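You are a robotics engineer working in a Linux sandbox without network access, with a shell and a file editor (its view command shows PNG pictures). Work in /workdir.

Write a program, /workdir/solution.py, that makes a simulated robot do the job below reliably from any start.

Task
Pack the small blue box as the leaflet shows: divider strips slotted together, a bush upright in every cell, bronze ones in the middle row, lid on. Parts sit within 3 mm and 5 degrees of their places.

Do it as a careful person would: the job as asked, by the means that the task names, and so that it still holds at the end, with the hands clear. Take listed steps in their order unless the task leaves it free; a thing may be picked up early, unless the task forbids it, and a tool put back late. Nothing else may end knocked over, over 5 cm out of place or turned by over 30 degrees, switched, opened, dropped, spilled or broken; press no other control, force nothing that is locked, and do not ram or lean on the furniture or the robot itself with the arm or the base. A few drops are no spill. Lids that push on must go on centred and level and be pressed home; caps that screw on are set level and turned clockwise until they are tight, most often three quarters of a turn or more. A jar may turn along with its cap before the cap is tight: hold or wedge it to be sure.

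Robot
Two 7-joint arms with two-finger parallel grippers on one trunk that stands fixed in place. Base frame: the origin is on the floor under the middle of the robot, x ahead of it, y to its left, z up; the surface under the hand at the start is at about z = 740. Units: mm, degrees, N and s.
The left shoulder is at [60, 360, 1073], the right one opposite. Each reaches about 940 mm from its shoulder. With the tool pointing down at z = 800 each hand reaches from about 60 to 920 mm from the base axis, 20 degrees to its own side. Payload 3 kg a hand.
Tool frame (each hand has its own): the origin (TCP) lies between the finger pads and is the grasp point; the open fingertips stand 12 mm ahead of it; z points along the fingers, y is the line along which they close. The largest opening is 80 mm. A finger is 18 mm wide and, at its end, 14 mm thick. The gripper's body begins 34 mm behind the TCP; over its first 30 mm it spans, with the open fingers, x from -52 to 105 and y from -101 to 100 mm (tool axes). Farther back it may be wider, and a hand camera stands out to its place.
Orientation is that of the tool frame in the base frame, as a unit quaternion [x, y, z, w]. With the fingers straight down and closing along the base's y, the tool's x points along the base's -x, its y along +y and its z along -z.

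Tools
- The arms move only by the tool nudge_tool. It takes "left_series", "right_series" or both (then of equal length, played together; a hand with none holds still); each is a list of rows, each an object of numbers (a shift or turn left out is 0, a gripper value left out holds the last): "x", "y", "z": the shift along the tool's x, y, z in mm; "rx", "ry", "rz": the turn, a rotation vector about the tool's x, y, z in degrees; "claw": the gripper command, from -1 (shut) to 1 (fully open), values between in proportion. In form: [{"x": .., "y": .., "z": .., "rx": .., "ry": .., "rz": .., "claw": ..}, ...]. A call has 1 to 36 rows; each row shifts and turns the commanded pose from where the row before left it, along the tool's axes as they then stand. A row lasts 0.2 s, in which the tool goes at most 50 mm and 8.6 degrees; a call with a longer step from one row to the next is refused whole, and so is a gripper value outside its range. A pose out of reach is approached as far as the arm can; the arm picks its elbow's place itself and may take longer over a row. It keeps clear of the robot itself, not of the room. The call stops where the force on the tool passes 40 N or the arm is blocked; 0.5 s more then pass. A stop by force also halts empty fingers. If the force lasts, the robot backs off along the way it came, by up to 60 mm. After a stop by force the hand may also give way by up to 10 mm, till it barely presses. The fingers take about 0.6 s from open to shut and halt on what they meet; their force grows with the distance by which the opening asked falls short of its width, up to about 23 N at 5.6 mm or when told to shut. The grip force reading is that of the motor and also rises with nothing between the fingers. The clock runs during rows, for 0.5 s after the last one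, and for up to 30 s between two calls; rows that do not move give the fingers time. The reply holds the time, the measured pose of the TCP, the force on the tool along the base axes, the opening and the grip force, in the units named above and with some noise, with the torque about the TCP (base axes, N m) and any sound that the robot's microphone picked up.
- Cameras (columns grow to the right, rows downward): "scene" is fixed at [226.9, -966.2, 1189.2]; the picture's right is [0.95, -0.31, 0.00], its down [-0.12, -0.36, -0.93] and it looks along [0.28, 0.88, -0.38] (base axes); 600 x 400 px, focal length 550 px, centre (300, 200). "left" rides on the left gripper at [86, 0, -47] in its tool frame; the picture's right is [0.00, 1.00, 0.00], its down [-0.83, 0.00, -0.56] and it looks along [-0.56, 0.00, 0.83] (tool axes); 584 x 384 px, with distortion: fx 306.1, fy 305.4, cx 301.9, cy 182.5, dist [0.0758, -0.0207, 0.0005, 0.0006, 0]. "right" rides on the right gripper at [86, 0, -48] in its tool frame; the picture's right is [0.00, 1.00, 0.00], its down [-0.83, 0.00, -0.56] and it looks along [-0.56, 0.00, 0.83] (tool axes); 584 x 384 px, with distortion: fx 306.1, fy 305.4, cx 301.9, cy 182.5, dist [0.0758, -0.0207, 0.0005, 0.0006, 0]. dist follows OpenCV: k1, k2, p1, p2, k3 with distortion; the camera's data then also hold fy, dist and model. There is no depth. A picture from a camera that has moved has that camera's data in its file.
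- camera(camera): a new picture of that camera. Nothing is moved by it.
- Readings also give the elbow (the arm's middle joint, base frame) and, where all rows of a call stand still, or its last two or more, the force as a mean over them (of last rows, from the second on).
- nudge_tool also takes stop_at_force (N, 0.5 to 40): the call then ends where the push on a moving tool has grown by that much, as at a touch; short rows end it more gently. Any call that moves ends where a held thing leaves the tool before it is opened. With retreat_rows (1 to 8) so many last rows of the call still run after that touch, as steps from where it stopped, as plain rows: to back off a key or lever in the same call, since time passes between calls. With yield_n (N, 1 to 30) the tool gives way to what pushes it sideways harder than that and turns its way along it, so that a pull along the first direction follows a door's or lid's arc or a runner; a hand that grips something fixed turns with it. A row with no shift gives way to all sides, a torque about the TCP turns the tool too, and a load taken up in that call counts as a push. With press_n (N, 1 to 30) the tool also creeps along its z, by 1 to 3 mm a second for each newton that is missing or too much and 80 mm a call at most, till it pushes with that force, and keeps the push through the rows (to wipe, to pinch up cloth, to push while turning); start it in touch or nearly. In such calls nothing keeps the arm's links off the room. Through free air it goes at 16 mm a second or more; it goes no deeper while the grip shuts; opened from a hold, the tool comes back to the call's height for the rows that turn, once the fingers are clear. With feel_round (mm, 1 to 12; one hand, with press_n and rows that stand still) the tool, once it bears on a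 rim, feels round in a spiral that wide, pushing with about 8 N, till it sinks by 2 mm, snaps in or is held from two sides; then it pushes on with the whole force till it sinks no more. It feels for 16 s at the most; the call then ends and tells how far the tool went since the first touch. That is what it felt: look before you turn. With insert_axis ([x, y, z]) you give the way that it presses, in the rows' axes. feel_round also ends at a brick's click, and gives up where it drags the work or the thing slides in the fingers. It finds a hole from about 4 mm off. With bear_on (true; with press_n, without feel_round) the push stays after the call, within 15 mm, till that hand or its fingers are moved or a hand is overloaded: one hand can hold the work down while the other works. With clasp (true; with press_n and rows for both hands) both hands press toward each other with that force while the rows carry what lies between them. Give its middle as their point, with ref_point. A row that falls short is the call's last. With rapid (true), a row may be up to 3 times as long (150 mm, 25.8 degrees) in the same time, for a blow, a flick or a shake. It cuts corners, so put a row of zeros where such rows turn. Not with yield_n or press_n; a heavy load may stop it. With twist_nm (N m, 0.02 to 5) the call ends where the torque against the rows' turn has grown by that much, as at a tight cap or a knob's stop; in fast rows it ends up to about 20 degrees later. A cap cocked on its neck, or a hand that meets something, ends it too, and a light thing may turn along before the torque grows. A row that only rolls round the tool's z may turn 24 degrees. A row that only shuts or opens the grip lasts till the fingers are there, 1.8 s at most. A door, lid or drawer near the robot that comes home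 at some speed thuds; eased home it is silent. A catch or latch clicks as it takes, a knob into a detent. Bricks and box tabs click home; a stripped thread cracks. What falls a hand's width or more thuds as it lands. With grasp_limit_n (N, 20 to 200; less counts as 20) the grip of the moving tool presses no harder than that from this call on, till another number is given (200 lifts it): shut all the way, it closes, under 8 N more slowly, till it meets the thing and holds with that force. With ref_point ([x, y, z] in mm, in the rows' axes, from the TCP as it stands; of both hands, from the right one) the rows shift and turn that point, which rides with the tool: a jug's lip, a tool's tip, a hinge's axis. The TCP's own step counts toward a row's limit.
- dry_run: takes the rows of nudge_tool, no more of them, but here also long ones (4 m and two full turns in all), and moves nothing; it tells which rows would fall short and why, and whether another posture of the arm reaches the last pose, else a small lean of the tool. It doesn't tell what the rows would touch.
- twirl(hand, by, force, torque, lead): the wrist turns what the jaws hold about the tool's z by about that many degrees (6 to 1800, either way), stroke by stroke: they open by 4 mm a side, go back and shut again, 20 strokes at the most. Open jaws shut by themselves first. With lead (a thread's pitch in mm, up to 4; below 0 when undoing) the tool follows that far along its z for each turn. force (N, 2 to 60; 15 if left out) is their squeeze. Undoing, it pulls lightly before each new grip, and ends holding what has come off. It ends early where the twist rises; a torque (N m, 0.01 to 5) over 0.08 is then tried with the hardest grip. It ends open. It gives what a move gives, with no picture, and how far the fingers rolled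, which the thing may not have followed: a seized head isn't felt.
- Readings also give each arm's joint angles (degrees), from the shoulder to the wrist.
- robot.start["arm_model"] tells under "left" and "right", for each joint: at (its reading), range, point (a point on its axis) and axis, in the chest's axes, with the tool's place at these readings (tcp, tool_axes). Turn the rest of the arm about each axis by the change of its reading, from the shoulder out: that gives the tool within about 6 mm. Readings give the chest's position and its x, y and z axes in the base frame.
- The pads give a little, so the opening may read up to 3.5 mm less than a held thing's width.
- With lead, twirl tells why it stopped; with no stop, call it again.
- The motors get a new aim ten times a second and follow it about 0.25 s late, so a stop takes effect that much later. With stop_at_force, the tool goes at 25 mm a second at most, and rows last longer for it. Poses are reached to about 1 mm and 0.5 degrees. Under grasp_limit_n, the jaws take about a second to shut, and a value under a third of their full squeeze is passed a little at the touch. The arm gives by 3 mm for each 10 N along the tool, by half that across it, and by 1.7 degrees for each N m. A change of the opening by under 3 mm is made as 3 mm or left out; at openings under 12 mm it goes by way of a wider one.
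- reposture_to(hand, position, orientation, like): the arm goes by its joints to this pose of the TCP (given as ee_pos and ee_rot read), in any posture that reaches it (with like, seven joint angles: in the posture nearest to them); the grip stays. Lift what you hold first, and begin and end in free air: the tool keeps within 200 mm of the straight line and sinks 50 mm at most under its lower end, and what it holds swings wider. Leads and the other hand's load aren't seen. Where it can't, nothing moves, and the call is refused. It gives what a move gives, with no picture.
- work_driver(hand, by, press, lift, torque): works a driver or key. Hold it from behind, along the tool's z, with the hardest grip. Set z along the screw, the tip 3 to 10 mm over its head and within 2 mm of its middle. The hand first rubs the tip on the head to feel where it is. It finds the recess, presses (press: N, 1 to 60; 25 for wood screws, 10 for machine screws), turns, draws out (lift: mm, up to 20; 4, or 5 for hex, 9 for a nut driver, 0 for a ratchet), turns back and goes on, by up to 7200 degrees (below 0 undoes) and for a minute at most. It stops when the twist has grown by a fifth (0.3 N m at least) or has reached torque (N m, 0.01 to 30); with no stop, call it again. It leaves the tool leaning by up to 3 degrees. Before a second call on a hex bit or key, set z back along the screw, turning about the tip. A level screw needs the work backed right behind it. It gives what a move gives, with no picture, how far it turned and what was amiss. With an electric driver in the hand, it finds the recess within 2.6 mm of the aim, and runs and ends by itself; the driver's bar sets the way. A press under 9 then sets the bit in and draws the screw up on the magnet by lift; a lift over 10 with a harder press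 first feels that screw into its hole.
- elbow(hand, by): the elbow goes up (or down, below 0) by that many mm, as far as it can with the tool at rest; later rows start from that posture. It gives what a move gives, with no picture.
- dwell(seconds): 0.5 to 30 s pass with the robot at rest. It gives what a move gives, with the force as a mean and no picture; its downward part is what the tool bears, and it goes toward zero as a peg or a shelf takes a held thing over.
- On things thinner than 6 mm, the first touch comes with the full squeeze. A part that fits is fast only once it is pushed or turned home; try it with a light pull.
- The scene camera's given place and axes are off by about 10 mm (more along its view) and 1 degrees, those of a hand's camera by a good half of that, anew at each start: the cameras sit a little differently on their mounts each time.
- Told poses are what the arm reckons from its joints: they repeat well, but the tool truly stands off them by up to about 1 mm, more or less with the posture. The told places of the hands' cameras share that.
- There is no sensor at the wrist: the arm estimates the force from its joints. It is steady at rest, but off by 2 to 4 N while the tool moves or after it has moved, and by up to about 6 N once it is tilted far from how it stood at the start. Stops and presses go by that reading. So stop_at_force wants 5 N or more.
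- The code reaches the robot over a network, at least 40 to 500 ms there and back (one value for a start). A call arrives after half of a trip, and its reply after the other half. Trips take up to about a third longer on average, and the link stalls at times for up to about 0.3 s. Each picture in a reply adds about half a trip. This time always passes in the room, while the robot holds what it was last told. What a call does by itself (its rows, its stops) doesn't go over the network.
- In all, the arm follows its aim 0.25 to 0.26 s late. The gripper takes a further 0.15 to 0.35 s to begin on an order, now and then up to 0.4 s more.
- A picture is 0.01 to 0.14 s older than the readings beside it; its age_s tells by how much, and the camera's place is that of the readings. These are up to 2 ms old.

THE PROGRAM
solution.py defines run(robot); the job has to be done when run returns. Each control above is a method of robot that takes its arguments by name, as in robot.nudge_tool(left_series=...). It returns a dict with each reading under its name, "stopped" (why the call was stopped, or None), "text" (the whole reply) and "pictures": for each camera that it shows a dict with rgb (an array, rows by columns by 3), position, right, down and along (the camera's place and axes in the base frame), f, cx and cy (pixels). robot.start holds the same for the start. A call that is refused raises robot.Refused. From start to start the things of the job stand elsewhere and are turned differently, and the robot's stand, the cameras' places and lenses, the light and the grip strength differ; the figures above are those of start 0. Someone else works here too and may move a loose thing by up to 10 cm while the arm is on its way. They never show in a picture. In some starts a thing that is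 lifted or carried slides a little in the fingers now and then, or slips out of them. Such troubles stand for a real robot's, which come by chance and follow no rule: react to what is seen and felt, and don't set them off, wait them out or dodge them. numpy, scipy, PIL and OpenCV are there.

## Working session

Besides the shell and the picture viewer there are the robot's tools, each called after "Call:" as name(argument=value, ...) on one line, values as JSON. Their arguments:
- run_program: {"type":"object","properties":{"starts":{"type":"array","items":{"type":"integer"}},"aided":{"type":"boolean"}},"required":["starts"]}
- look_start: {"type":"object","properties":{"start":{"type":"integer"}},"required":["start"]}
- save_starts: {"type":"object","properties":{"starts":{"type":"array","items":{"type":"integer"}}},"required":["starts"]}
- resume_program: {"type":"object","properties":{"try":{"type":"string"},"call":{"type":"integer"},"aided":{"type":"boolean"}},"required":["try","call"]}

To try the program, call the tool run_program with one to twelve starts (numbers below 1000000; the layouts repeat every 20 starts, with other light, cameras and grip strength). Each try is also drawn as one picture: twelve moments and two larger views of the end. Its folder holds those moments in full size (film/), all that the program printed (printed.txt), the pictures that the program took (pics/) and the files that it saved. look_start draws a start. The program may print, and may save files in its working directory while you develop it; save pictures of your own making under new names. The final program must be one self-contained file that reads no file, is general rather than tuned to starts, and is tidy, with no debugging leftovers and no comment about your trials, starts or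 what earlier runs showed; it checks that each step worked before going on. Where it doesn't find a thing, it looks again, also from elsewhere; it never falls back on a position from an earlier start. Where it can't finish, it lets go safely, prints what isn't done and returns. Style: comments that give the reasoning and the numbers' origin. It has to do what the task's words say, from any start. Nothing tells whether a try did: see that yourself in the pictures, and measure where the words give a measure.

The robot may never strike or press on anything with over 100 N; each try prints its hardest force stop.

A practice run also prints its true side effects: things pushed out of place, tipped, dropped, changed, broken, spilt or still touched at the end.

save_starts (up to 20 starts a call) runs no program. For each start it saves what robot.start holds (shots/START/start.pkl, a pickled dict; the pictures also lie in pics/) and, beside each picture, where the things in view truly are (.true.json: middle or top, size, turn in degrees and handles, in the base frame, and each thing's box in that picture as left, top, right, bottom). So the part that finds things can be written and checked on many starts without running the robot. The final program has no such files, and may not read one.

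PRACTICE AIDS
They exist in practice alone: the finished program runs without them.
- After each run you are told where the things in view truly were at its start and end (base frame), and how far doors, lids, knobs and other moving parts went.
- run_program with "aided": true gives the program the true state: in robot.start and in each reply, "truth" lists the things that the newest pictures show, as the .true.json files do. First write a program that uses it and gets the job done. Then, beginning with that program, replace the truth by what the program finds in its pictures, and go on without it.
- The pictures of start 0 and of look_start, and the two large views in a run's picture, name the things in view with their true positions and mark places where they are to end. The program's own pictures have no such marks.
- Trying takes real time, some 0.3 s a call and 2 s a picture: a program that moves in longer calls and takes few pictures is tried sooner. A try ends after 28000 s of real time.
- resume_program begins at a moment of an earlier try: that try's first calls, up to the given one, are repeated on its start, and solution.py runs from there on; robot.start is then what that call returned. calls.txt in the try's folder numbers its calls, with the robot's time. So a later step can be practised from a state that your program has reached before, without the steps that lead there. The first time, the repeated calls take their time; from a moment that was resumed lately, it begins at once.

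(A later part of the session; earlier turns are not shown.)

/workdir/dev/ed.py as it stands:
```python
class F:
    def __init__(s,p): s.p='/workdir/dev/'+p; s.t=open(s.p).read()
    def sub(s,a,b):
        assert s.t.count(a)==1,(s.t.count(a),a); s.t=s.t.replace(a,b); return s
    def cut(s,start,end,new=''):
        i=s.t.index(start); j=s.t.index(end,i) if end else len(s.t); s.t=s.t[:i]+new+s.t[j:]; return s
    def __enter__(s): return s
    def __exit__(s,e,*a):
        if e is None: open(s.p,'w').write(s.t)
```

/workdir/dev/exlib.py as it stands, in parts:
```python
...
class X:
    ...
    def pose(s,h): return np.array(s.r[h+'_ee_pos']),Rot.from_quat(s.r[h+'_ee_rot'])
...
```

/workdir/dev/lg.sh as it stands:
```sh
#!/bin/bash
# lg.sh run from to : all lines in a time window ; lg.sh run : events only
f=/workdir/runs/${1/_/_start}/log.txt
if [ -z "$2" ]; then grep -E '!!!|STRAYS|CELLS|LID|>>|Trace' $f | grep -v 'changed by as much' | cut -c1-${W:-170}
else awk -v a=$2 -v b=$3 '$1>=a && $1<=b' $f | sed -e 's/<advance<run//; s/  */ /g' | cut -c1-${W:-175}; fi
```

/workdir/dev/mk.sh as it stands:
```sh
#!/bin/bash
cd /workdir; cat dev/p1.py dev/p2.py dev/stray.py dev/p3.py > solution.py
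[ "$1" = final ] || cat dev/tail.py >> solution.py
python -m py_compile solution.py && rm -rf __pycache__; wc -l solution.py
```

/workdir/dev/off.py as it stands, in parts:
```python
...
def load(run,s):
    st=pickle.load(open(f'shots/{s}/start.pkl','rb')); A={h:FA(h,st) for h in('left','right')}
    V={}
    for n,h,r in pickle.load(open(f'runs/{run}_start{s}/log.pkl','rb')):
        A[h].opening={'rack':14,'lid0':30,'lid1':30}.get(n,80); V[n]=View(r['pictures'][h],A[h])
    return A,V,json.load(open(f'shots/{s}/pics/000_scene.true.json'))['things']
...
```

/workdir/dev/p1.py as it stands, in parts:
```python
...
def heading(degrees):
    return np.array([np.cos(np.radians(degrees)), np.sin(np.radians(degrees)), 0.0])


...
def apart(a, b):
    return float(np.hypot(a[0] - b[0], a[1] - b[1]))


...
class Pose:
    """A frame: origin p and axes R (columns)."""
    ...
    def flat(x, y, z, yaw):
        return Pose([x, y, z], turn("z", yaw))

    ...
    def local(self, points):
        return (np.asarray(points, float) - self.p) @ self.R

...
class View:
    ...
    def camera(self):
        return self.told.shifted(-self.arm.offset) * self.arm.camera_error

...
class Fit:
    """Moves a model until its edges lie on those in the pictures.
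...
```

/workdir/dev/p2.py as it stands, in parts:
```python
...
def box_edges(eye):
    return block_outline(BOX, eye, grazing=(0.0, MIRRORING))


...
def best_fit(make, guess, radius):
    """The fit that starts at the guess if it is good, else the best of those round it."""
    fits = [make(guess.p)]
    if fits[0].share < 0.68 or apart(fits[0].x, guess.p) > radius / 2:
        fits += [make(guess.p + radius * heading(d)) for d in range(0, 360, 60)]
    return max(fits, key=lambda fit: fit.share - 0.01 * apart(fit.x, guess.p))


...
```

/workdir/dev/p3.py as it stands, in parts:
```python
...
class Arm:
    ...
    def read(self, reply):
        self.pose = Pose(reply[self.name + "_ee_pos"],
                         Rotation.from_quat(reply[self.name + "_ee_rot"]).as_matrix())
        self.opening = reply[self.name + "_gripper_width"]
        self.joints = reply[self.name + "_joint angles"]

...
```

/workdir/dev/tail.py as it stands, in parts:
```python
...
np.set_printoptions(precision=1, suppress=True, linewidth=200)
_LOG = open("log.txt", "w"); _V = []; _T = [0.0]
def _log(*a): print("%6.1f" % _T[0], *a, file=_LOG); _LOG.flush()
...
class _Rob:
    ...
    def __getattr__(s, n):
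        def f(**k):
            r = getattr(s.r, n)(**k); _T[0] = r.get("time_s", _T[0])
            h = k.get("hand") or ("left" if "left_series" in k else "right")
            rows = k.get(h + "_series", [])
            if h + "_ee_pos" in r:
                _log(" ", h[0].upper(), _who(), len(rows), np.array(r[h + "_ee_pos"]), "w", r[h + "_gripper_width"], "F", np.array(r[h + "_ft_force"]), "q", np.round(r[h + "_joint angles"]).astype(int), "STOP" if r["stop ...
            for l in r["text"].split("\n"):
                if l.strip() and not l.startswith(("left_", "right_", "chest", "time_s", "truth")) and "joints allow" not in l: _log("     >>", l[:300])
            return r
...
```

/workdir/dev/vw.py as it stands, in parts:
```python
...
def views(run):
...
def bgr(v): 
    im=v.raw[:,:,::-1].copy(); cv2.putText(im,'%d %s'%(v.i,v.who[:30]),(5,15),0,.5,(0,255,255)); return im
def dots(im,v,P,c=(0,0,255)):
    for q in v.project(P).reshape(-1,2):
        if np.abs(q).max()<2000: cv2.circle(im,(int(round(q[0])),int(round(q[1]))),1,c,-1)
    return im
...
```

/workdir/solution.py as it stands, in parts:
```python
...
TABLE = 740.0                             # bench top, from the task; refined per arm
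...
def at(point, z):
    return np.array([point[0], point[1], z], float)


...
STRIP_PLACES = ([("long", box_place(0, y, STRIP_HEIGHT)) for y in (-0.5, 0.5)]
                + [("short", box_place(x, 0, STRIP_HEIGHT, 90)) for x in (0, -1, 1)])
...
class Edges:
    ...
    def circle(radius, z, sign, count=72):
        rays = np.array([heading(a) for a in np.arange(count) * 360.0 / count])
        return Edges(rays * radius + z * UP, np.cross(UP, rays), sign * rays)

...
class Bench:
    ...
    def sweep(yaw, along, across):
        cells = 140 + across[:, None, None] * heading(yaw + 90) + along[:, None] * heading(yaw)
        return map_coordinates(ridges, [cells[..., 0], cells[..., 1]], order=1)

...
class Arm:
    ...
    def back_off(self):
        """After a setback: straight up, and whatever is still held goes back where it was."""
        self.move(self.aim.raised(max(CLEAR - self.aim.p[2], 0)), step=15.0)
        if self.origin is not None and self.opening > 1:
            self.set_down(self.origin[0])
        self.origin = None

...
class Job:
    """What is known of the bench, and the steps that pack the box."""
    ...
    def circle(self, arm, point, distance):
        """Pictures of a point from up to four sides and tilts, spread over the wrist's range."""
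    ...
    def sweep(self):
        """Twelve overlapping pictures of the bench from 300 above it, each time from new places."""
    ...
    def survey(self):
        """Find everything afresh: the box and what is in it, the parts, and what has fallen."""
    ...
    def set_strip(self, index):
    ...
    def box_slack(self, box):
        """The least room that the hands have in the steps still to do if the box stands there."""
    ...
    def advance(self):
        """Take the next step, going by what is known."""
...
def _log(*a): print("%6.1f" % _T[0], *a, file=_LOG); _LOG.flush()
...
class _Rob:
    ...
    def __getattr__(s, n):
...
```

```bash
cd /workdir; cat > /tmp/e.py <<'E'
exec(open('/workdir/dev/ed.py').read())
with F('p2.py') as f:
    f.sub("    return max(fits, key=lambda fit: fit.share - 0.01 * apart(fit.x, guess.p))","    return max(fits, key=lambda fit: fit.count * (1 - 0.01 * apart(fit.x, guess.p)))")
E
python /tmp/e.py; cat > /tmp/q.py <<'E'
exec(open('dev/vw.py').read())
V=views('013_start33'); v=V[22]; t=[t for t in v.truth if 'box' in t['name']][0]; print(t['centre'],t['yaw'],v.opening)
ims=[]
for d in range(0,360,60):
    s=np.array(t['centre'])+5*heading(d)
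    f=Fit([v],lambda x,_:Pose.flat(*x),box_edges,blue_border,[*s[:2],v.arm.table,t['yaw']],[20,20,1,20],(20,10,5,2.5)); print(f.x,f.share,f.count,f.doubt)
box=Pose.flat(*f.x); im=dots(bgr(v),v,box(box_edges(box.local(v.camera.p)).points)); cv2.imwrite('/tmp/a.png',im)
E
python /tmp/q.py
```

```text
[537.0, -42.0, 763.0] -60.0 2.6
[536.06 -41.56 740.01 -59.71] 0.45365853658536587 93 [ 8.44 14.43  0.07  0.06]
[534.27 -38.49 740.   -59.71] 0.76 95 [ 7.94 13.58  0.06  0.06]
[532.55 -35.55 740.01 -59.71] 0.9895833333333334 95 [ 8.85 15.13  0.06  0.06]
[535.5  -40.59 740.01 -59.72] 1.0 96 [ 9.94 17.    0.05  0.06]
[539.69 -47.76 740.   -59.71] 1.0 96 [ 8.76 15.    0.07  0.06]
[536.03 -41.52 739.96 -59.68] 0.4368932038834951 90 [ 6.7  11.43  0.1   0.07]
```

View /tmp/a.png

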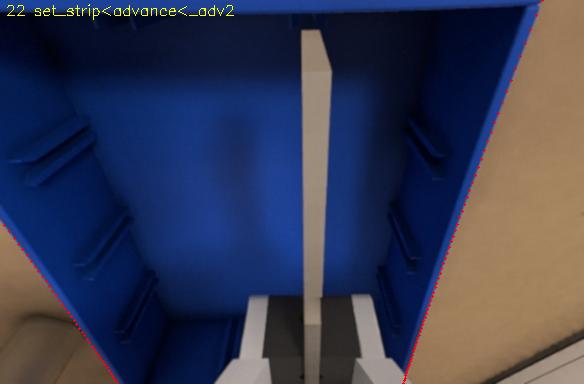

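```bash
cd /workdir; cat dev/x_knock.py; cat dev/x_drop.py | head -30; python - <<'E'
import pickle
s=pickle.load(open('shots/0/start.pkl','rb')); print(s.keys()); 
import pprint; m=s['arm_model']['right']; pprint.pprint(m,width=170,compact=True)
E
```

```text
_adv = Job.advance; _N = [0]
def _adv2(self):
    # practice only: make fallen bushes on purpose, to exercise the recovery
    n = sum(b is not None for b in self.cells)
    if self.surveyed and not self.strays and all(self.divided) and _N[0] < len(_PLAN) and n >= _PLAN[_N[0]][0] and self.bushes and len(self.bushes) + n == 12 and not self.misplaced():
        where = _PLAN[_N[0]][1]; arm = self.use(self.right)
        rng = np.random.default_rng(int(self.box.p[0] * 100) + _N[0])
        for bush in sorted(self.bushes, key=lambda b: rng.random()):
            pick = self.bush_pick(arm, bush, [bush_grip(-1), bush_grip(1)])
            if pick: break
        if not self.pick_bush(arm, bush, pick[0]): return
        _N[0] += 1
        aim = self.box([rng.uniform(-70, 70), rng.uniform(-50, 50), 0]) if where == "box" else np.array([rng.uniform(self.bench.near + 150, 680), rng.uniform(-380, self.box.p[1] - 150), 0])
        way = heading(bearing(aim - arm.aim.p)) if where == "box" else heading(rng.uniform(45, 135))
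        start = tool_pose(at(aim - way * 110, 842 if where == "box" else 865), tool_yaw(arm.aim), 0 if where == "box" else 35)
        if self.slack(arm, start) < 0: start = tool_pose(start.p, bearing(start.p - arm.shoulder), 0 if where == "box" else 35)
        arm.travel(start)
        d = start.R.T @ way * 20
        rows = [dict(x=float(d[0]), y=float(d[1]), z=float(d[2])) for _ in range(7)]; rows[3]["claw"] = 10 / 40 - 1
        arm.read(arm.robot.nudge_tool(right_series=rows)); arm.aim = arm.pose; arm.origin = None
        raise Setback("TEST DROP " + where)
    _adv(self)
_PLAN = [(0, "bench"), (2, "box"), (5, "box"), (7, "bench"), (10, "box")]
Job.advance = _adv2

def _exp(self):
    self.survey()
    self.persist(self.bring_box_near)
    for kind, place in STRIP_PLACES: self.persist(self.set_strip, kind, place)
    rng = np.random.default_rng(int(self.box.p[0] * 100))
    arm = self.right
    for kind, place in BUSH_PLACES[:rng.choice([1, 4, 5, 6, 7])]:
        if any(b.kind == kind for b in self.bushes): self.persist(self.set_bush, kind, place)
    def drop_views(point, dist):
        ahead = bearing(point - arm.shoulder) + 45
        for swing in (-120, -40, 40, 120):
            self.look_at(arm, point, dist, ahead + swing)
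    n = 0
    for bush in sorted(self.bushes, key=lambda b: rng.random()):
        if n >= 5: break
        bush = min(self.bushes, key=lambda b: apart(b.middle, bush.middle))
        pick = self.bush_pick(arm, bush, [bush_grip(-1), bush_grip(1)])
        if pick is None: continue
        try: self.pick_bush(arm, bush, *pick)
        except Setback: arm.lift(60); continue
        if n < 3: aim = self.box([(-55, 55, 0)[n] + rng.uniform(-25, 25), rng.uniform(-55, 55), 0])
        else: aim = list(self.free_spot(arm, np.array([560, -330]), [self.box]))[int(rng.integers(20))]
        way = heading(bearing(aim - arm.aim.p))
        start = tool_pose(at(aim - way * 110, 838 if n < 3 else 870), tool_yaw(arm.aim) + rng.uniform(-20, 20), 0 if n < 3 else 35)
        if self.slack(arm, start) < 0: start = tool_pose(start.p, bearing(start.p - arm.shoulder), 0 if n < 3 else -20)
        try:
            arm.travel(start)
            d = start.R.T @ way * 20
            rows = [dict(x=float(d[0]), y=float(d[1]), z=float(d[2])) for _ in range(7)]; rows[3]["claw"] = 10 / 40 - 1
dict_keys(['stopped', 'text', 'time_s', 'left_ee_pos', 'left_ee_rot', 'left_ft_force', 'left_moment', 'left_gripper_width', 'left_finger_force', 'left_joint angles', 'left_elbow', 'right_ee_pos', 'right_ee_rot', 'right_ft_force', 'right_moment', 'right_gripper_width', 'right_finger_force', 'right_joint angles', 'right_elbow', 'chest position', 'chest axes', 'pictures', 'arm_model'])
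{'at': [7.7, -24.23, 5.13, 143.95, 2.43, 60.25, 11.2],
 'axis': [[0.0, 0.0, 1.0], [-0.134, 0.991, 0.0], [-0.4067, -0.055, 0.9119], [-0.2142, 0.9761, -0.0367], [0.8514, 0.1682, -0.4968], [-0.1937, 0.9811, 0.0001],
          [-0.0006, 0.0, -1.0]],
 'point': [[60.0, -360.0, 0.0], [60.0, -360.0, 0.0], [-68.5, -377.4, 288.2], [4.8, -360.0, 321.9], [371.2, -284.1, 202.7], [371.2, -284.1, 202.7], [457.5, -267.0, 95.6]],
 'range': [[-164.0, 164.0], [-99.0, 99.0], [-164.0, 164.0], [6.0, 174.0], [-164.0, 164.0], [-33.0, 179.0], [-209.0, 119.0]],
 'slides': [False, False, False, False, False, False, False],
 'tcp': [457.4, -267.0, -4.4],
 'tool_axes': [[-1.0, 0.0006, 0.0006], [0.0006, 1.0, 0.0], [-0.0006, 0.0, -1.0]]}
```

View /workdir/start0/pics/000_scene.png

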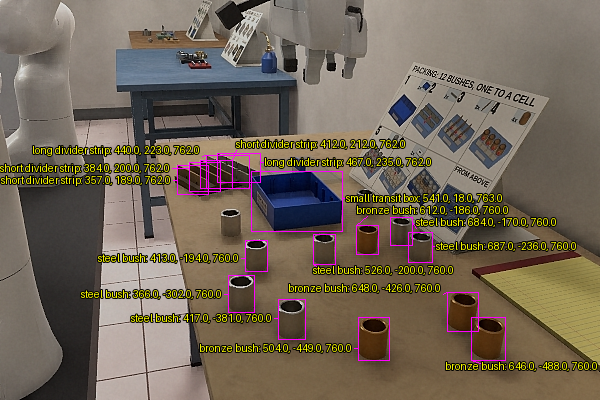

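```bash
cd /workdir; cat > dev/x_slip.py <<'E'

# practice only: a strip is let slip at a chosen time after the grip
_SLIP = [None]
def _nudge(s, **k):
    rows = k.get("left_series")
    if _SLIP[0] is not None and rows and _JOB[0].left.origin is not None and "stop_at_force" not in k:
        n = int((_SLIP[0] - _SINCE[0]) / 0.2)
        if n < len(rows) + 2:
            n = max(min(n, len(rows) - 1), 0); rows = [dict(r) for r in rows[:n + 3]]; rows[n]["claw"] = -0.7; _SLIP[0] = None
            _Rob.__getattr__(s, "nudge_tool")(left_series=rows)
            s.r.dwell(seconds=0.5)
            r = _Rob.__getattr__(s, "nudge_tool")(left_series=[{"claw": -1.0}]); r["stopped"] = "test"; _log("TEST SLIP"); return r
        _SINCE[0] += 0.2 * len(rows) + 0.7
    return _Rob.__getattr__(s, "nudge_tool")(**k)
_Rob.nudge_tool = _nudge; _JOB = [None]; _SINCE = [0]
E
cat > dev/x_sdrop.py <<'E'

def _run(robot):
    job = _JOB[0] = Job(robot); job.survey()
    rng = np.random.default_rng(int(abs(job.box.p[0]) * 1000))
    k = int(rng.choice([0, 1, 1, 2, 2, 3, 4]))
    while job.box_slack(job.box) < 6 or not job.surveyed or job.divided.count(True) < k:
        try: job.advance()
        except Setback: job.active.back_off(); job.surveyed = False
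    for n, index in enumerate(range(k, min(k + 3, 5))):
        _SLIP[0], _SINCE[0] = (rng.uniform(3.2, 6.5) if n == 0 else rng.uniform(1.2, 3.4)), 0
        _log("PLAN", index, _SLIP[0]); left = list(job.strips)
        try: job.set_strip(index)
        except Setback: pass
        where = job.left.pose.p.copy(); _log("WHERE", where); job.left.back_off()
        job.strips.remove(next(e for e in job.strips if e[0] == STRIP_PLACES[index][0]))
        job.circle(job.left, at(where, TABLE + 15), 240)
        if n == 0 or index == min(k + 2, 4): job.sweep()
E
dev/mk.sh; cat dev/x_slip.py dev/x_sdrop.py >> solution.py
```

```text
1885 solution.py
```

Call:
run_program(starts=[41,42,43,44,45,46,47,48,49,50], aided=true)

```text
start 41: the program ran to its end; ended at 265 s after 178 calls; force stops 0; side effects: none; picture: runs/017_start41/film.png
truly, at the start (base frame, mm): small transit box middle [507.0, -63.0, 763.0], turned 24.0 degrees; long divider strip middle [545.0, 249.0, 762.0], turned -87.0 degrees; long divider strip middle [575.0, 251.0, 762.0], turned -87.0 degrees; short divider strip middle [455.0, 244.0, 762.0], turned -87.0 degrees; short divider strip middle [485.0, 246.0, 762.0], turned -87.0 degrees; short divider strip middle [515.0, 247.0, 762.0], turned -87.0 degrees; steel bush middle [505.0, -412.0, 760.0], turned 83.0 degrees; steel bush middle [546.0, -265.0, 760.0], turned -11.0 degrees; steel bush middle [485.0, -349.0, 760.0], turned 126.0 degrees; steel bush middle [642.0, -267.0, 760.0], turned 131.0 degrees; bronze bush middle [627.0, -466.0, 760.0], turned 44.0 degrees; bronze bush middle [719.0, -349.0, 760.0], turned -97.0 degrees; bronze bush middle [704.0, -23.0, 760.0], turned -63.0 degrees; bronze bush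 middle [663.0, -359.0, 760.0], turned -8.0 degrees; steel bush middle [487.0, -508.0, 760.0], turned 17.0 degrees; steel bush middle [741.0, -289.0, 760.0], turned -63.0 degrees
truly, at the end (base frame, mm): small transit box middle [508.0, -64.0, 763.0], turned 24.0 degrees; long divider strip middle [517.0, -84.0, 760.0], turned -156.0 degrees; long divider strip middle [499.0, -44.0, 760.0], turned -156.0 degrees; short divider strip middle [508.0, -64.0, 760.0], turned -66.0 degrees; short divider strip middle [468.0, -82.0, 760.0], turned -66.0 degrees; short divider strip middle [515.0, 249.0, 762.0], turned -87.0 degrees; steel bush middle [505.0, -412.0, 760.0], turned 83.0 degrees; steel bush middle [546.0, -265.0, 760.0], turned -11.0 degrees; steel bush middle [485.0, -349.0, 760.0], turned 126.0 degrees; steel bush middle [642.0, -267.0, 760.0], turned 131.0 degrees; bronze bush middle [627.0, -466.0, 760.0], turned 44.0 degrees; bronze bush middle [719.0, -349.0, 760.0], turned -97.0 degrees; bronze bush middle [704.0, -23.0, 760.0], turned -63.0 degrees; bronze bush middle [663.0, -359.0, 760.0], turned -8.0 degrees; steel bush middle [487.0, -508.0, 760.0], turned 17.0 degrees; steel bush middle [741.0, -289.0, 760.0], turned -63.0 degrees
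t 264.6 real 421 looks 68

start 42: the program ran to its end; ended at 270 s after 183 calls; force stops 0; side effects: none; picture: runs/017_start42/film.png
truly, at the start (base frame, mm): small transit box middle [667.0, -37.0, 763.0], turned -94.0 degrees; long divider strip middle [649.0, 221.0, 762.0], turned -101.0 degrees; long divider strip middle [679.0, 216.0, 762.0], turned -101.0 degrees; short divider strip middle [561.0, 238.0, 762.0], turned -101.0 degrees; short divider strip middle [590.0, 233.0, 762.0], turned -101.0 degrees; short divider strip middle [620.0, 227.0, 762.0], turned -101.0 degrees; steel bush middle [602.0, -326.0, 760.0], turned -8.0 degrees; steel bush middle [525.0, -198.0, 760.0], turned -45.0 degrees; steel bush middle [500.0, -474.0, 760.0], turned -133.0 degrees; steel bush middle [829.0, -349.0, 760.0], turned -20.0 degrees; bronze bush middle [596.0, -464.0, 760.0], turned -49.0 degrees; bronze bush middle [703.0, -313.0, 760.0], turned -134.0 degrees; bronze bush middle [614.0, -227.0, 760.0], turned -170.0 degrees; bronze bush middle [755.0, -181.0, 760.0], turned 122.0 degrees; steel bush middle [537.0, -105.0, 760.0], turned 160.0 degrees; steel bush middle [644.0, -394.0, 760.0], turned 79.0 degrees
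truly, at the end (base frame, mm): small transit box middle [667.0, -39.0, 763.0], turned -94.0 degrees; long divider strip middle [689.0, -40.0, 760.0], turned -94.0 degrees; long divider strip middle [645.0, -37.0, 760.0], turned -94.0 degrees; short divider strip middle [667.0, -38.0, 760.0], turned 176.0 degrees; short divider strip middle [644.0, 23.0, 788.0], turned -152.0 degrees; short divider strip middle [632.0, 225.0, 757.0], turned -100.0 degrees; steel bush middle [602.0, -326.0, 760.0], turned -8.0 degrees; steel bush middle [525.0, -198.0, 760.0], turned -45.0 degrees; steel bush middle [500.0, -474.0, 760.0], turned -133.0 degrees; steel bush middle [829.0, -349.0, 760.0], turned -20.0 degrees; bronze bush middle [596.0, -464.0, 760.0], turned -49.0 degrees; bronze bush middle [703.0, -313.0, 760.0], turned -134.0 degrees; bronze bush middle [614.0, -227.0, 760.0], turned -170.0 degrees; bronze bush middle [755.0, -181.0, 760.0], turned 122.0 degrees; steel bush middle [537.0, -105.0, 760.0], turned 160.0 degrees; steel bush middle [644.0, -394.0, 760.0], turned 79.0 degrees
t 269.7 real 417 looks 69

start 43: the program ran to its end; ended at 368 s after 239 calls; force stops 0; side effects: none; picture: runs/017_start43/film.png
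truly, at the start (base frame, mm): small transit box middle [790.0, -103.0, 763.0], turned -86.0 degrees; long divider strip middle [624.0, 178.0, 762.0], turned -88.0 degrees; long divider strip middle [654.0, 179.0, 762.0], turned -88.0 degrees; short divider strip middle [534.0, 175.0, 762.0], turned -88.0 degrees; short divider strip middle [564.0, 176.0, 762.0], turned -88.0 degrees; short divider strip middle [594.0, 177.0, 762.0], turned -88.0 degrees; steel bush middle [666.0, -105.0, 760.0], turned 161.0 degrees; steel bush middle [538.0, -571.0, 760.0], turned 12.0 degrees; steel bush middle [566.0, -12.0, 760.0], turned 49.0 degrees; steel bush middle [842.0, -420.0, 760.0], turned 34.0 degrees; bronze bush middle [690.0, -266.0, 760.0], turned 139.0 degrees; bronze bush middle [700.0, -411.0, 760.0], turned 2.0 degrees; bronze bush middle [543.0, -262.0, 760.0], turned -139.0 degrees; bronze bush middle [616.0, -201.0, 760.0], turned 174.0 degrees; steel bush middle [538.0, -343.0, 760.0], turned -179.0 degrees; steel bush middle [759.0, -520.0, 760.0], turned -57.0 degrees
truly, at the end (base frame, mm): small transit box middle [685.0, -44.0, 763.0], turned -86.0 degrees; long divider strip middle [707.0, -43.0, 760.0], turned -86.0 degrees; long divider strip middle [663.0, -46.0, 760.0], turned -86.0 degrees; short divider strip middle [685.0, -44.0, 760.0], turned -176.0 degrees; short divider strip middle [569.0, 124.0, 757.0], turned -95.0 degrees; short divider strip middle [594.0, 175.0, 762.0], turned -88.0 degrees; steel bush middle [566.0, -104.0, 760.0], turned 179.0 degrees; steel bush middle [538.0, -571.0, 760.0], turned 12.0 degrees; steel bush middle [566.0, -12.0, 760.0], turned 49.0 degrees; steel bush middle [842.0, -420.0, 760.0],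 turned 34.0 degrees; bronze bush middle [690.0, -266.0, 760.0], turned 139.0 degrees; bronze bush middle [700.0, -411.0, 760.0], turned 2.0 degrees; bronze bush middle [543.0, -262.0, 760.0], turned -139.0 degrees; bronze bush middle [616.0, -201.0, 760.0], turned 174.0 degrees; steel bush middle [538.0, -343.0, 760.0], turned -179.0 degrees; steel bush middle [759.0, -520.0, 760.0], turned -57.0 degrees
t 367.5 real 557 looks 85

start 44: the program did not end by itself; ended at 22912 s after 14359 calls; force stops 0; side effects: none; picture: runs/017_start44/film.png
truly, at the start (base frame, mm): small transit box middle [699.0, -56.0, 763.0], turned -83.0 degrees; long divider strip middle [573.0, 172.0, 762.0], turned -86.0 degrees; long divider strip middle [603.0, 174.0, 762.0], turned -86.0 degrees; short divider strip middle [483.0, 165.0, 762.0], turned -86.0 degrees; short divider strip middle [513.0, 168.0, 762.0], turned -86.0 degrees; short divider strip middle [543.0, 170.0, 762.0], turned -86.0 degrees; steel bush middle [578.0, -48.0, 760.0], turned -81.0 degrees; steel bush middle [679.0, -206.0, 760.0], turned 119.0 degrees; steel bush middle [519.0, 8.0, 760.0], turned -6.0 degrees; steel bush middle [766.0, -232.0, 760.0], turned 14.0 degrees; bronze bush middle [747.0, -292.0, 760.0], turned -178.0 degrees; bronze bush middle [669.0, -398.0, 760.0], turned 64.0 degrees; bronze bush middle [846.0, -421.0, 760.0], turned -124.0 degrees; bronze bush middle [512.0, -156.0, 760.0], turned 116.0 degrees; steel bush middle [543.0, -389.0, 760.0], turned 88.0 degrees; steel bush middle [693.0, -482.0, 760.0], turned 39.0 degrees
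truly, at the end (base frame, mm): small transit box middle [693.0, -43.0, 763.0], turned -83.0 degrees; long divider strip middle [715.0, -40.0, 760.0], turned -83.0 degrees; long divider strip middle [645.0, 179.0, 741.0], turned -85.0 degrees; short divider strip middle [483.0, 165.0, 762.0], turned -86.0 degrees; short divider strip middle [513.0, 167.0, 762.0], turned -86.0 degrees; short divider strip middle [543.0, 170.0, 762.0], turned -86.0 degrees; steel bush middle [578.0, -48.0, 760.0], turned -81.0 degrees; steel bush middle [679.0, -206.0, 760.0], turned 119.0 degrees; steel bush middle [519.0, 8.0, 760.0], turned -6.0 degrees; steel bush middle [766.0, -232.0, 760.0], turned 14.0 degrees; bronze bush middle [747.0, -292.0, 760.0], turned -178.0 degrees; bronze bush middle [669.0, -398.0, 760.0], turned 64.0 degrees; bronze bush middle [846.0, -421.0, 760.0], turned -124.0 degrees; bronze bush middle [512.0, -156.0, 760.0], turned 116.0 degrees; steel bush middle [543.0, -389.0, 760.0], turned 88.0 degrees; steel bush middle [693.0, -482.0, 760.0], turned 39.0 degrees

start 45: the program ran to its end; ended at 531 s after 292 calls; force stops 0; side effects: none; picture: runs/017_start45/film.png
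truly, at the start (base frame, mm): small transit box middle [647.0, 52.0, 763.0], turned 7.0 degrees; long divider strip middle [635.0, 266.0, 762.0], turned -99.0 degrees; long divider strip middle [665.0, 261.0, 762.0], turned -99.0 degrees; short divider strip middle [547.0, 280.0, 762.0], turned -99.0 degrees; short divider strip middle [576.0, 275.0, 762.0], turned -99.0 degrees; short divider strip middle [606.0, 270.0, 762.0], turned -99.0 degrees; steel bush middle [573.0, -96.0, 760.0], turned 63.0 degrees; steel bush middle [696.0, -283.0, 760.0], turned -92.0 degrees; steel bush middle [547.0, -269.0, 760.0], turned -77.0 degrees; steel bush middle [768.0, -440.0, 760.0], turned 2.0 degrees; bronze bush middle [643.0, -222.0, 760.0], turned 73.0 degrees; bronze bush middle [741.0, -158.0, 760.0], turned 47.0 degrees; bronze bush middle [573.0, -210.0, 760.0], turned -179.0 degrees; bronze bush middle [695.0, -413.0, 760.0], turned -6.0 degrees; steel bush middle [570.0, -350.0, 760.0], turned -148.0 degrees; steel bush middle [885.0, -326.0, 760.0], turned -87.0 degrees
truly, at the end (base frame, mm): small transit box middle [648.0, 52.0, 763.0], turned 8.0 degrees; long divider strip middle [651.0, 30.0, 760.0], turned -172.0 degrees; long divider strip middle [645.0, 73.0, 760.0], turned -172.0 degrees; short divider strip middle [648.0, 51.0, 760.0], turned -82.0 degrees; short divider strip middle [605.0, 45.0, 760.0], turned -82.0 degrees; short divider strip middle [692.0, 58.0, 760.0], turned -82.0 degrees; steel bush middle [573.0, -96.0, 760.0], turned 63.0 degrees; steel bush middle [696.0, -283.0, 760.0], turned -92.0 degrees; steel bush middle [547.0, -269.0, 760.0], turned -77.0 degrees; steel bush middle [768.0, -440.0, 760.0], turned 2.0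 degrees; bronze bush middle [643.0, -222.0, 760.0], turned 73.0 degrees; bronze bush middle [741.0, -158.0, 760.0], turned 47.0 degrees; bronze bush middle [573.0, -210.0, 760.0], turned -179.0 degrees; bronze bush middle [695.0, -413.0, 760.0], turned -6.0 degrees; steel bush middle [570.0, -350.0, 760.0], turned -148.0 degrees; steel bush middle [885.0, -326.0, 760.0], turned -87.0 degrees
t 530.3 real 722 looks 117

start 46: the program ran to its end; ended at 394 s after 220 calls; force stops 0; side effects: none; picture: runs/017_start46/film.png
truly, at the start (base frame, mm): small transit box middle [705.0, -2.0, 763.0], turned 92.0 degrees; long divider strip middle [606.0, 226.0, 762.0], turned -71.0 degrees; long divider strip middle [635.0, 236.0, 762.0], turned -71.0 degrees; short divider strip middle [521.0, 197.0, 762.0], turned -71.0 degrees; short divider strip middle [550.0, 206.0, 762.0], turned -71.0 degrees; short divider strip middle [578.0, 216.0, 762.0], turned -71.0 degrees; steel bush middle [595.0, -224.0, 760.0], turned 156.0 degrees; steel bush middle [712.0, -317.0, 760.0], turned 24.0 degrees; steel bush middle [759.0, -535.0, 760.0], turned -141.0 degrees; steel bush middle [539.0, -387.0, 760.0], turned -36.0 degrees; bronze bush middle [770.0, -387.0, 760.0], turned -41.0 degrees; bronze bush middle [852.0, -401.0, 760.0], turned 124.0 degrees; bronze bush middle [647.0, -399.0, 760.0], turned -83.0 degrees; bronze bush middle [509.0, -474.0, 760.0], turned 159.0 degrees; steel bush middle [658.0, -518.0, 760.0], turned 93.0 degrees; steel bush middle [574.0, -300.0, 760.0], turned 42.0 degrees
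truly, at the end (base frame, mm): small transit box middle [693.0, -9.0, 763.0], turned 93.0 degrees; long divider strip middle [715.0, -8.0, 760.0], turned -87.0 degrees; long divider strip middle [671.0, -10.0, 760.0], turned -87.0 degrees; short divider strip middle [693.0, -31.0, 776.0], turned 3.0 degrees; short divider strip middle [649.0, 6.0, 783.0], turned -3.0 degrees; short divider strip middle [578.0, 216.0, 762.0], turned -71.0 degrees; steel bush middle [595.0, -224.0, 760.0], turned 156.0 degrees; steel bush middle [712.0, -317.0, 760.0], turned 24.0 degrees; steel bush middle [759.0, -535.0, 760.0], turned -141.0 degrees; steel bush middle [539.0, -387.0, 760.0], turned -36.0 degrees; bronze bush middle [770.0, -387.0, 760.0], turned -41.0 degrees; bronze bush middle [852.0, -401.0, 760.0], turned 124.0 degrees; bronze bush middle [647.0, -399.0, 760.0], turned -83.0 degrees; bronze bush middle [509.0, -474.0, 760.0], turned 159.0 degrees; steel bush middle [658.0, -518.0, 760.0], turned 93.0 degrees; steel bush middle [574.0, -300.0, 760.0], turned 42.0 degrees
t 393.6 real 543 looks 84

start 47: the program ran to its end; ended at 235 s after 167 calls; force stops 0; side effects: none; picture: runs/017_start47/film.png
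truly, at the start (base frame, mm): small transit box middle [529.0, -17.0, 763.0], turned 6.0 degrees; long divider strip middle [538.0, 231.0, 762.0], turned -129.0 degrees; long divider strip middle [561.0, 212.0, 762.0], turned -129.0 degrees; short divider strip middle [467.0, 288.0, 762.0], turned -129.0 degrees; short divider strip middle [491.0, 269.0, 762.0], turned -129.0 degrees; short divider strip middle [514.0, 250.0, 762.0], turned -129.0 degrees; steel bush middle [451.0, -415.0, 760.0], turned -2.0 degrees; steel bush middle [695.0, -238.0, 760.0], turned -94.0 degrees; steel bush middle [787.0, -353.0, 760.0], turned 153.0 degrees; steel bush middle [603.0, -240.0, 760.0], turned -3.0 degrees; bronze bush middle [581.0, -412.0, 760.0], turned 79.0 degrees; bronze bush middle [651.0, -146.0, 760.0], turned -56.0 degrees; bronze bush middle [545.0, -171.0, 760.0], turned 150.0 degrees; bronze bush middle [592.0, -474.0, 760.0], turned 12.0 degrees; steel bush middle [715.0, -50.0, 760.0], turned -2.0 degrees; steel bush middle [466.0, -152.0, 760.0], turned -167.0 degrees
truly, at the end (base frame, mm): small transit box middle [529.0, -17.0, 763.0], turned 6.0 degrees; long divider strip middle [532.0, -39.0, 760.0], turned -174.0 degrees; long divider strip middle [527.0, 5.0, 760.0], turned -173.0 degrees; short divider strip middle [491.0, 150.0, 741.0], turned 173.0 degrees; short divider strip middle [489.0, 155.0, 759.0], turned 179.0 degrees; short divider strip middle [513.0, 250.0, 762.0], turned -129.0 degrees; steel bush middle [451.0, -415.0, 760.0], turned -2.0 degrees; steel bush middle [695.0, -238.0, 760.0], turned -94.0 degrees; steel bush middle [787.0, -353.0, 760.0], turned 153.0 degrees; steel bush middle [603.0, -240.0, 760.0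], turned -3.0 degrees; bronze bush middle [581.0, -412.0, 760.0], turned 79.0 degrees; bronze bush middle [651.0, -146.0, 760.0], turned -56.0 degrees; bronze bush middle [545.0, -171.0, 760.0], turned 150.0 degrees; bronze bush middle [592.0, -474.0, 760.0], turned 12.0 degrees; steel bush middle [715.0, -50.0, 760.0], turned -2.0 degrees; steel bush middle [466.0, -152.0, 760.0], turned -167.0 degrees
t 234.6 real 369 looks 65

start 48: the program ran to its end; ended at 275 s after 151 calls; force stops 0; side effects: none; picture: runs/017_start48/film.png
truly, at the start (base frame, mm): small transit box middle [531.0, 2.0, 763.0], turned -95.0 degrees; long divider strip middle [445.0, 336.0, 762.0], turned -67.0 degrees; long divider strip middle [473.0, 348.0, 762.0], turned -67.0 degrees; short divider strip middle [363.0, 301.0, 762.0], turned -67.0 degrees; short divider strip middle [390.0, 313.0, 762.0], turned -67.0 degrees; short divider strip middle [418.0, 325.0, 762.0], turned -67.0 degrees; steel bush middle [550.0, -478.0, 760.0], turned 72.0 degrees; steel bush middle [616.0, -145.0, 760.0], turned -83.0 degrees; steel bush middle [494.0, 164.0, 760.0], turned 21.0 degrees; steel bush middle [423.0, 200.0, 760.0], turned 81.0 degrees; bronze bush middle [521.0, -160.0, 760.0], turned -73.0 degrees; bronze bush middle [629.0, -433.0, 760.0], turned 59.0 degrees; bronze bush middle [450.0, -169.0, 760.0], turned -52.0 degrees; bronze bush middle [676.0, -296.0, 760.0], turned -99.0 degrees; steel bush middle [333.0, 45.0, 760.0], turned 84.0 degrees; steel bush middle [362.0, -219.0, 760.0], turned 154.0 degrees
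truly, at the end (base frame, mm): small transit box middle [531.0, 2.0, 763.0], turned -95.0 degrees; long divider strip middle [554.0, 0.0, 760.0], turned -95.0 degrees; long divider strip middle [516.0, 114.0, 787.0], turned -86.0 degrees; short divider strip middle [452.0, 121.0, 772.0], turned -30.0 degrees; short divider strip middle [390.0, 313.0, 762.0], turned -67.0 degrees; short divider strip middle [417.0, 324.0, 762.0], turned -67.0 degrees; steel bush middle [550.0, -478.0, 760.0], turned 72.0 degrees; steel bush middle [616.0, -145.0, 760.0], turned -83.0 degrees; steel bush middle [494.0, 164.0, 760.0], turned 21.0 degrees; steel bush middle [423.0, 200.0, 760.0], turned 81.0 degrees; bronze bush middle [521.0, -160.0, 760.0], turned -73.0 degrees; bronze bush middle [629.0, -433.0, 760.0], turned 59.0 degrees; bronze bush middle [450.0, -169.0, 760.0], turned -52.0 degrees; bronze bush middle [676.0, -296.0, 760.0], turned -99.0 degrees; steel bush middle [333.0, 45.0, 760.0], turned 84.0 degrees; steel bush middle [362.0, -219.0, 760.0], turned 154.0 degrees
t 274.7 real 405 looks 60

start 49: the program ran to its end; ended at 362 s after 237 calls; force stops 0; side effects: none; picture: runs/017_start49/film.png
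truly, at the start (base frame, mm): small transit box middle [727.0, -130.0, 763.0], turned 16.0 degrees; long divider strip middle [607.0, 206.0, 762.0], turned -105.0 degrees; long divider strip middle [636.0, 198.0, 762.0], turned -105.0 degrees; short divider strip middle [519.0, 229.0, 762.0], turned -105.0 degrees; short divider strip middle [548.0, 221.0, 762.0], turned -105.0 degrees; short divider strip middle [578.0, 214.0, 762.0], turned -105.0 degrees; steel bush middle [601.0, -307.0, 760.0], turned 154.0 degrees; steel bush middle [778.0, -540.0, 760.0], turned -58.0 degrees; steel bush middle [695.0, 14.0, 760.0], turned 18.0 degrees; steel bush middle [818.0, -347.0, 760.0], turned 97.0 degrees; bronze bush middle [846.0, -553.0, 760.0], turned 79.0 degrees; bronze bush middle [779.0, -407.0, 760.0], turned 25.0 degrees; bronze bush middle [579.0, -479.0, 760.0], turned 22.0 degrees; bronze bush middle [573.0, -105.0, 760.0], turned 171.0 degrees; steel bush middle [640.0, -545.0, 760.0], turned -130.0 degrees; steel bush middle [570.0, -205.0, 760.0], turned -7.0 degrees
truly, at the end (base frame, mm): small transit box middle [683.0, -53.0, 763.0], turned 16.0 degrees; long divider strip middle [689.0, -74.0, 760.0], turned 17.0 degrees; long divider strip middle [677.0, -32.0, 760.0], turned -164.0 degrees; short divider strip middle [683.0, -53.0, 760.0], turned -74.0 degrees; short divider strip middle [640.0, -66.0, 760.0], turned -74.0 degrees; short divider strip middle [593.0, 190.0, 772.0], turned -101.0 degrees; steel bush middle [601.0, -307.0, 760.0], turned 154.0 degrees; steel bush middle [778.0, -540.0, 760.0], turned -58.0 degrees; steel bush middle [630.0, 56.0, 760.0], turned 29.0 degrees; steel bush middle [818.0, -347.0, 760.0],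 turned 97.0 degrees; bronze bush middle [846.0, -553.0, 760.0], turned 79.0 degrees; bronze bush middle [779.0, -407.0, 760.0], turned 25.0 degrees; bronze bush middle [579.0, -479.0, 760.0], turned 22.0 degrees; bronze bush middle [518.0, -57.0, 760.0], turned 180.0 degrees; steel bush middle [640.0, -545.0, 760.0], turned -130.0 degrees; steel bush middle [570.0, -205.0, 760.0], turned -7.0 degrees
t 361.9 real 546 looks 83

start 50: the program ran to its end; ended at 243 s after 169 calls; force stops 0; side effects: none; picture: runs/017_start50/film.png
truly, at the start (base frame, mm): small transit box middle [482.0, -50.0, 763.0], turned -161.0 degrees; long divider strip middle [448.0, 198.0, 762.0], turned -81.0 degrees; long divider strip middle [478.0, 203.0, 762.0], turned -81.0 degrees; short divider strip middle [359.0, 184.0, 762.0], turned -81.0 degrees; short divider strip middle [389.0, 189.0, 762.0], turned -81.0 degrees; short divider strip middle [418.0, 193.0, 762.0], turned -81.0 degrees; steel bush middle [428.0, -415.0, 760.0], turned 77.0 degrees; steel bush middle [365.0, -322.0, 760.0], turned 20.0 degrees; steel bush middle [338.0, -151.0, 760.0], turned 87.0 degrees; steel bush middle [349.0, -421.0, 760.0], turned -46.0 degrees; bronze bush middle [643.0, -160.0, 760.0], turned -26.0 degrees; bronze bush middle [635.0, -307.0, 760.0], turned 157.0 degrees; bronze bush middle [397.0, -257.0, 760.0], turned 45.0 degrees; bronze bush middle [520.0, -238.0, 760.0], turned 55.0 degrees; steel bush middle [469.0, -352.0, 760.0], turned 176.0 degrees; steel bush middle [430.0, -515.0, 760.0], turned -4.0 degrees
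truly, at the end (base frame, mm): small transit box middle [482.0, -50.0, 763.0], turned -161.0 degrees; long divider strip middle [489.0, -71.0, 760.0], turned -161.0 degrees; long divider strip middle [475.0, -29.0, 760.0], turned -161.0 degrees; short divider strip middle [423.0, 61.0, 779.0], turned -77.0 degrees; short divider strip middle [390.0, 187.0, 762.0], turned -81.0 degrees; short divider strip middle [419.0, 194.0, 762.0], turned -81.0 degrees; steel bush middle [428.0, -415.0, 760.0], turned 77.0 degrees; steel bush middle [365.0, -322.0, 760.0], turned 20.0 degrees; steel bush middle [338.0, -151.0, 760.0], turned 87.0 degrees; steel bush middle [349.0, -421.0, 760.0], turned -46.0 degrees; bronze bush middle [643.0, -160.0, 760.0], turned -26.0 degrees; bronze bush middle [635.0, -307.0, 760.0], turned 157.0 degrees; bronze bush middle [397.0, -257.0, 760.0], turned 45.0 degrees; bronze bush middle [520.0, -238.0, 760.0], turned 55.0 degrees; steel bush middle [469.0, -352.0, 760.0], turned 176.0 degrees; steel bush middle [430.0, -515.0, 760.0], turned -4.0 degrees
t 242.9 real 378 looks 65
```

```bash
cd /workdir; du -sh runs/017_start44; for s in 41 42 43 44 45 46 47 48 49 50; do echo "== $s"; grep -E '!!!|PLAN|TEST|left the tool' runs/017_start$s/log.txt | head -11 | cut -c1-80 | sed 's/Setback//; s/  */ /g; s/a part slipped out of the left hand/slip/' | tr '\n' ';'; echo; done
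```

```text
1.8G	runs/017_start44
== 41
 144.7 PLAN 3 5.85817023311232; 163.4 TEST SLIP; 163.4 !!! slip; 206.2 PLAN 4 1.7420699658440242; 222.6 TEST SLIP; 222.6 !!! slip;
== 42
 125.7 PLAN 2 6.410967013224472; 144.8 TEST SLIP; 144.8 !!! slip; 183.9 PLAN 3 3.3585013063931752; 202.4 TEST SLIP; 202.4 !!! slip; 214.8 PLAN 4 1.2329645401150917; 229.1 TEST SLIP; 229.1 !!! slip;
== 43
 227.0 PLAN 2 5.599522845207074; 243.8 TEST SLIP; 243.8 !!! slip; 282.1 PLAN 3 2.374108438024992; 298.6 TEST SLIP; 298.6 !!! slip; 311.8 PLAN 4 1.4741055311625066; 327.3 TEST SLIP; 327.3 !!! slip;
== 44
 183.7 !!! the strip caught on its way in; 253.7 !!! no long strip was found in the rack; 316.6 !!! no long strip was found in the rack; 374.6 !!! no long strip was found in the rack; 431.9 !!! no long strip was found in the rack; 493.4 !!! no long strip was found in the rack; 550.4 !!! no long strip was found in the rack; 604.5 !!! no long strip was found in the rack; 664.6 !!! no long strip was found in the rack; 725.8 !!! no long strip was found in the rack; 783.5 !!! no long strip was found in the rack;
== 45
 77.2 !!! no long strip was found in the rack; 150.8 !!! no long strip was found in the rack; 215.7 !!! no long strip was found in the rack; 292.7 !!! no long strip was found in the rack; 466.0 PLAN 4 3.41223506652212; 482.9 TEST SLIP; 482.9 !!! slip;
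== 46
 219.4 PLAN 2 3.934371655818922; 237.6 TEST SLIP; 237.6 !!! slip; 288.3 PLAN 3 3.3615865102356954; 307.7 TEST SLIP; 307.7 !!! slip; 325.5 PLAN 4 1.9298858010243785; 343.4 TEST SLIP; 343.4 !!! slip;
== 47
 91.5 PLAN 1 5.83064455113533; 107.3 TEST SLIP; 107.3 !!! slip; 148.1 PLAN 2 3.10868891418067; 164.1 TEST SLIP; 164.1 !!! slip; 180.9 PLAN 3 3.241838727388882; 194.6 TEST SLIP; 194.6 !!! slip;
== 48
 80.4 PLAN 0 5.764348033172517; 111.5 TEST SLIP; 111.5 !!! slip; 164.5 PLAN 1 3.3296670189610342; 186.0 TEST SLIP; 186.0 !!! slip; 202.9 PLAN 2 3.18226712582484; 222.5 TEST SLIP; 222.5 !!! slip;
== 49
 250.9 PLAN 3 4.214626155579916; 266.1 TEST SLIP; 266.1 !!! slip; 306.3 PLAN 4 2.181731641407893; 322.8 TEST SLIP; 322.8 !!! slip;
== 50
 98.5 PLAN 1 6.463513702378389; 117.0 TEST SLIP; 117.0 !!! slip; 156.5 PLAN 2 2.8560170303287746; 173.0 TEST SLIP; 173.0 !!! slip; 187.8 PLAN 3 1.8580722759342303; 202.9 TEST SLIP; 202.9 !!! slip;
```

```bash
cd /workdir; cat > /tmp/e.py <<'E'
exec(open('/workdir/dev/ed.py').read())
with F('tail.py') as f:
    f.sub("            r = getattr(s.r, n)(**k); _T[0]","            if _T[0] > _LIMIT[0] or _time.time() - _T0 > 1.7 * _LIMIT[0]: raise RuntimeError('dev time limit')\n            r = getattr(s.r, n)(**k); _T[0]")
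    f.sub("_V = []; _T = [0.0]","_V = []; _T = [0.0]; _LIMIT = [1300]; _T0 = _time.time()")
E
python /tmp/e.py; ls -l --time-style=+%H:%M runs/017_start*/views.pkl | awk '{print $6,$7}' | tr '\n' ' '; echo; ls runs/017_start44 runs/017_start44/pics | head -14 | tr '\n' ' '; W=150 dev/lg.sh 017_44 163 200 | sed 's/ q \[.*\]//'; echo; W=200 dev/lg.sh 017_45 0 300 | grep -E 'STOCK|rack|fit_strip|LOOK.*pick_strip' | head -14
```

```text
06:40 runs/017_start41/views.pkl 06:39 runs/017_start42/views.pkl 06:42 runs/017_start43/views.pkl 06:46 runs/017_start45/views.pkl 06:42 runs/017_start46/views.pkl 06:39 runs/017_start47/views.pkl 06:39 runs/017_start48/views.pkl 06:42 runs/017_start49/views.pkl 06:39 runs/017_start50/views.pkl 
runs/017_start44: calls.txt film film.png log.txt pics printed.txt solution.py  runs/017_start44/pics: 000_left.json 000_left.png 000_right.json 000_right.png  163.6 L _nudge<grip<let_go 1 [712.3 -25. 769. ] w 13.5 F [ 2.3 -0.1 0.8] 
 165.8 L _nudge<lift<let_go 8 [712.5 -24.7 859.3] w 13.5 F [-0.6 1.2 -2.1] 
 165.8 LOOK 40 left set_strip<advance<_run
 165.8 fit_box P[692.6 -43. 739.9] r[97.4 0. 0. ] x [692.6 -43. 739.9 97.4] share 0.98 n 197
 165.8 fit_strip P[714.3 -40.1 775.4] r[-82.7 0. 0. ] x [-0.2 -0. ] share 1.00 n 271
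 168.0 L _nudge<travel<pick_strip 7 [600.7 195.9 889.6] w 13.5 F [ 2.8 0.3 -1.2] 
 168.0 LOOK 41 left pick_strip<set_strip<advance
 168.0 centre_rack P[542.7 170.5 740. ] r[-86. 0. 0.]
 168.0 fit_strip P[603. 170.7 778.1] r[-85.6 0. 0. ] x [0.2 0.4] share 0.97 n 264
 169.6 L _nudge<take<pick_strip 4 [600.9 189.7 798.1] w 13.5 F [0.8 0.5 2.2] 
 172.4 L _nudge<lower<take 11 [601.8 189.8 770.5] w 13.5 F [ 0.4 -0.5 0.9] 
 173.6 L _nudge<grip<take 1 [601.8 189.8 770.5] w 2.7 F [ 0.5 -0.4 0.9] 
 175.2 L _nudge<lift<pick_strip 5 [601.1 190. 820.3] w 2.7 F [ 0.8 0.7 -0.8] 
 177.9 L _nudge<travel<set_strip 10 [668.8 -31.5 852.4] w 2.7 F [0.8 1.4 0.2] 
 177.9 LOOK 42 left set_strip<advance<_run
 177.9 fit_box P[692.5 -43.1 739.8] r[97.3 0. 0. ] x [692.5 -43.1 739.8 97.3] share 0.99 n 199
 179.3 L _nudge<set_strip<advance 2 [668.9 -31.2 817.7] w 2.7 F [0.6 0.3 0.7] 
 179.3 LOOK 43 left set_strip<advance<_run
 179.3 fit_box P[692.5 -43.2 739.8] r[97.4 0. 0. ] x [692.5 -43.2 739.8 97.4] share 0.99 n 392
 179.3 held_strip P[-15.2 0.1 -8.1] r[ 179.9 -0.5 -180. ] x [-0.3 0.1 0.1 0.5 0.1] share 0.87 n 150
 180.5 L _nudge<set_strip<advance 2 [668.7 -31. 812.9] w 2.7 F [1. 0.2 1.7] 
 183.7 L _nudge<lower<set_strip 17 [669.6 -31.2 786.7] w 1.8 F [2.4 1.9 1.3] STOP
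 183.7 >> stopped in row 13 (left hand): the force on the tool changed by as much as was asked; the commanded pose now lies on the row's line, as far 
 183.7 !!! Setback the strip caught on its way in
 185.3 L _nudge<back_off<_run 5 [669. -31.1 844.9] w 1.8 F [ 0.5 0.9 -0.9] 
 188.1 L _nudge<travel<set_down 11 [601.7 190. 797.7] w 1.8 F [0.7 1.4 7.3] 
 189.1 L _nudge<travel<set_down 2 [601.7 189.9 797.7] w 1.8 F [0.9 0.7 9.5] 
 190.3 L _nudge<lower<set_down 11 [601.4 190.2 797.7] w 1.8 F [0.8 1.3 1.7] STOP
 190.3 >> stopped in row 3 (left hand): the force on the tool changed by as much as was asked; the commanded pose now lies on the row's line, as far a
 191.6 L _nudge<grip<let_go 1 [600.3 189.6 797.7] w 13.8 F [1.6 1.1 0.3] 
 193.2 L _nudge<lift<let_go 5 [600.4 189.9 847. ] w 13.8 F [2.3 1.1 0. ] 
 196.8 L _nudge<travel<sweep 15 [ 446.2 108.8 1030.3] w 79.5 F [ 2.4 0.9 -0.3] 
 196.8 LOOK 44 left sweep<survey<advance
 198.7 L _nudge<travel<sweep 5 [ 585.6 109.2 1029.8] w 79.5 F [ 1.2 -0.1 1.7] 
 198.7 LOOK 45 left sweep<survey<advance

 77.2 spot_rack P[ 800. -679.3 740. ] r[-92. 0. 0.]
 77.2 STOCK [('s', 547, -268, np.float32(0.27)), ('s', 696, -283, np.float32(0.29)), ('s', 573, -96, np.float32(0.29)), ('b', 741, -158, np.float32(0.79)), ('s', 830, -47, np.float32(0.28)), ('s', 570
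 77.2 !!! Setback no long strip was found in the rack
 135.0 spot_rack P[ 831.1 -681.1 740. ] r[-84. 0. 0.]
 135.0 STOCK [('b', 695, -413, np.float32(0.77)), ('s', 547, -268, np.float32(0.27)), ('s', 573, -96, np.float32(0.3)), ('b', 573, -209, np.float32(0.75)), ('b', 740, -157, np.float32(0.74)), ('b', 64
 150.8 !!! Setback no long strip was found in the rack
 199.2 spot_rack P[ 774. -670. 740.] r[-180. 0. 0.]
 199.2 STOCK [('s', 546, -268, np.float32(0.29)), ('s', 884, -326, np.float32(0.25)), ('b', 695, -413, np.float32(0.7)), ('s', 573, -96, np.float32(0.28)), ('b', 741, -157, np.float32(0.78)), ('s', 69
 215.7 !!! Setback no long strip was found in the rack
 267.1 spot_rack P[ 795.5 -666.4 740. ] r[-119. 0. 0.]
 267.1 STOCK [('s', 547, -268, np.float32(0.27)), ('s', 573, -96, np.float32(0.27)), ('s', 675, -110, np.float32(0.29)), ('s', 570, -349, np.float32(0.27)), ('b', 573, -209, np.float32(0.72)), ('s', 6
 292.7 !!! Setback no long strip was found in the rack
```

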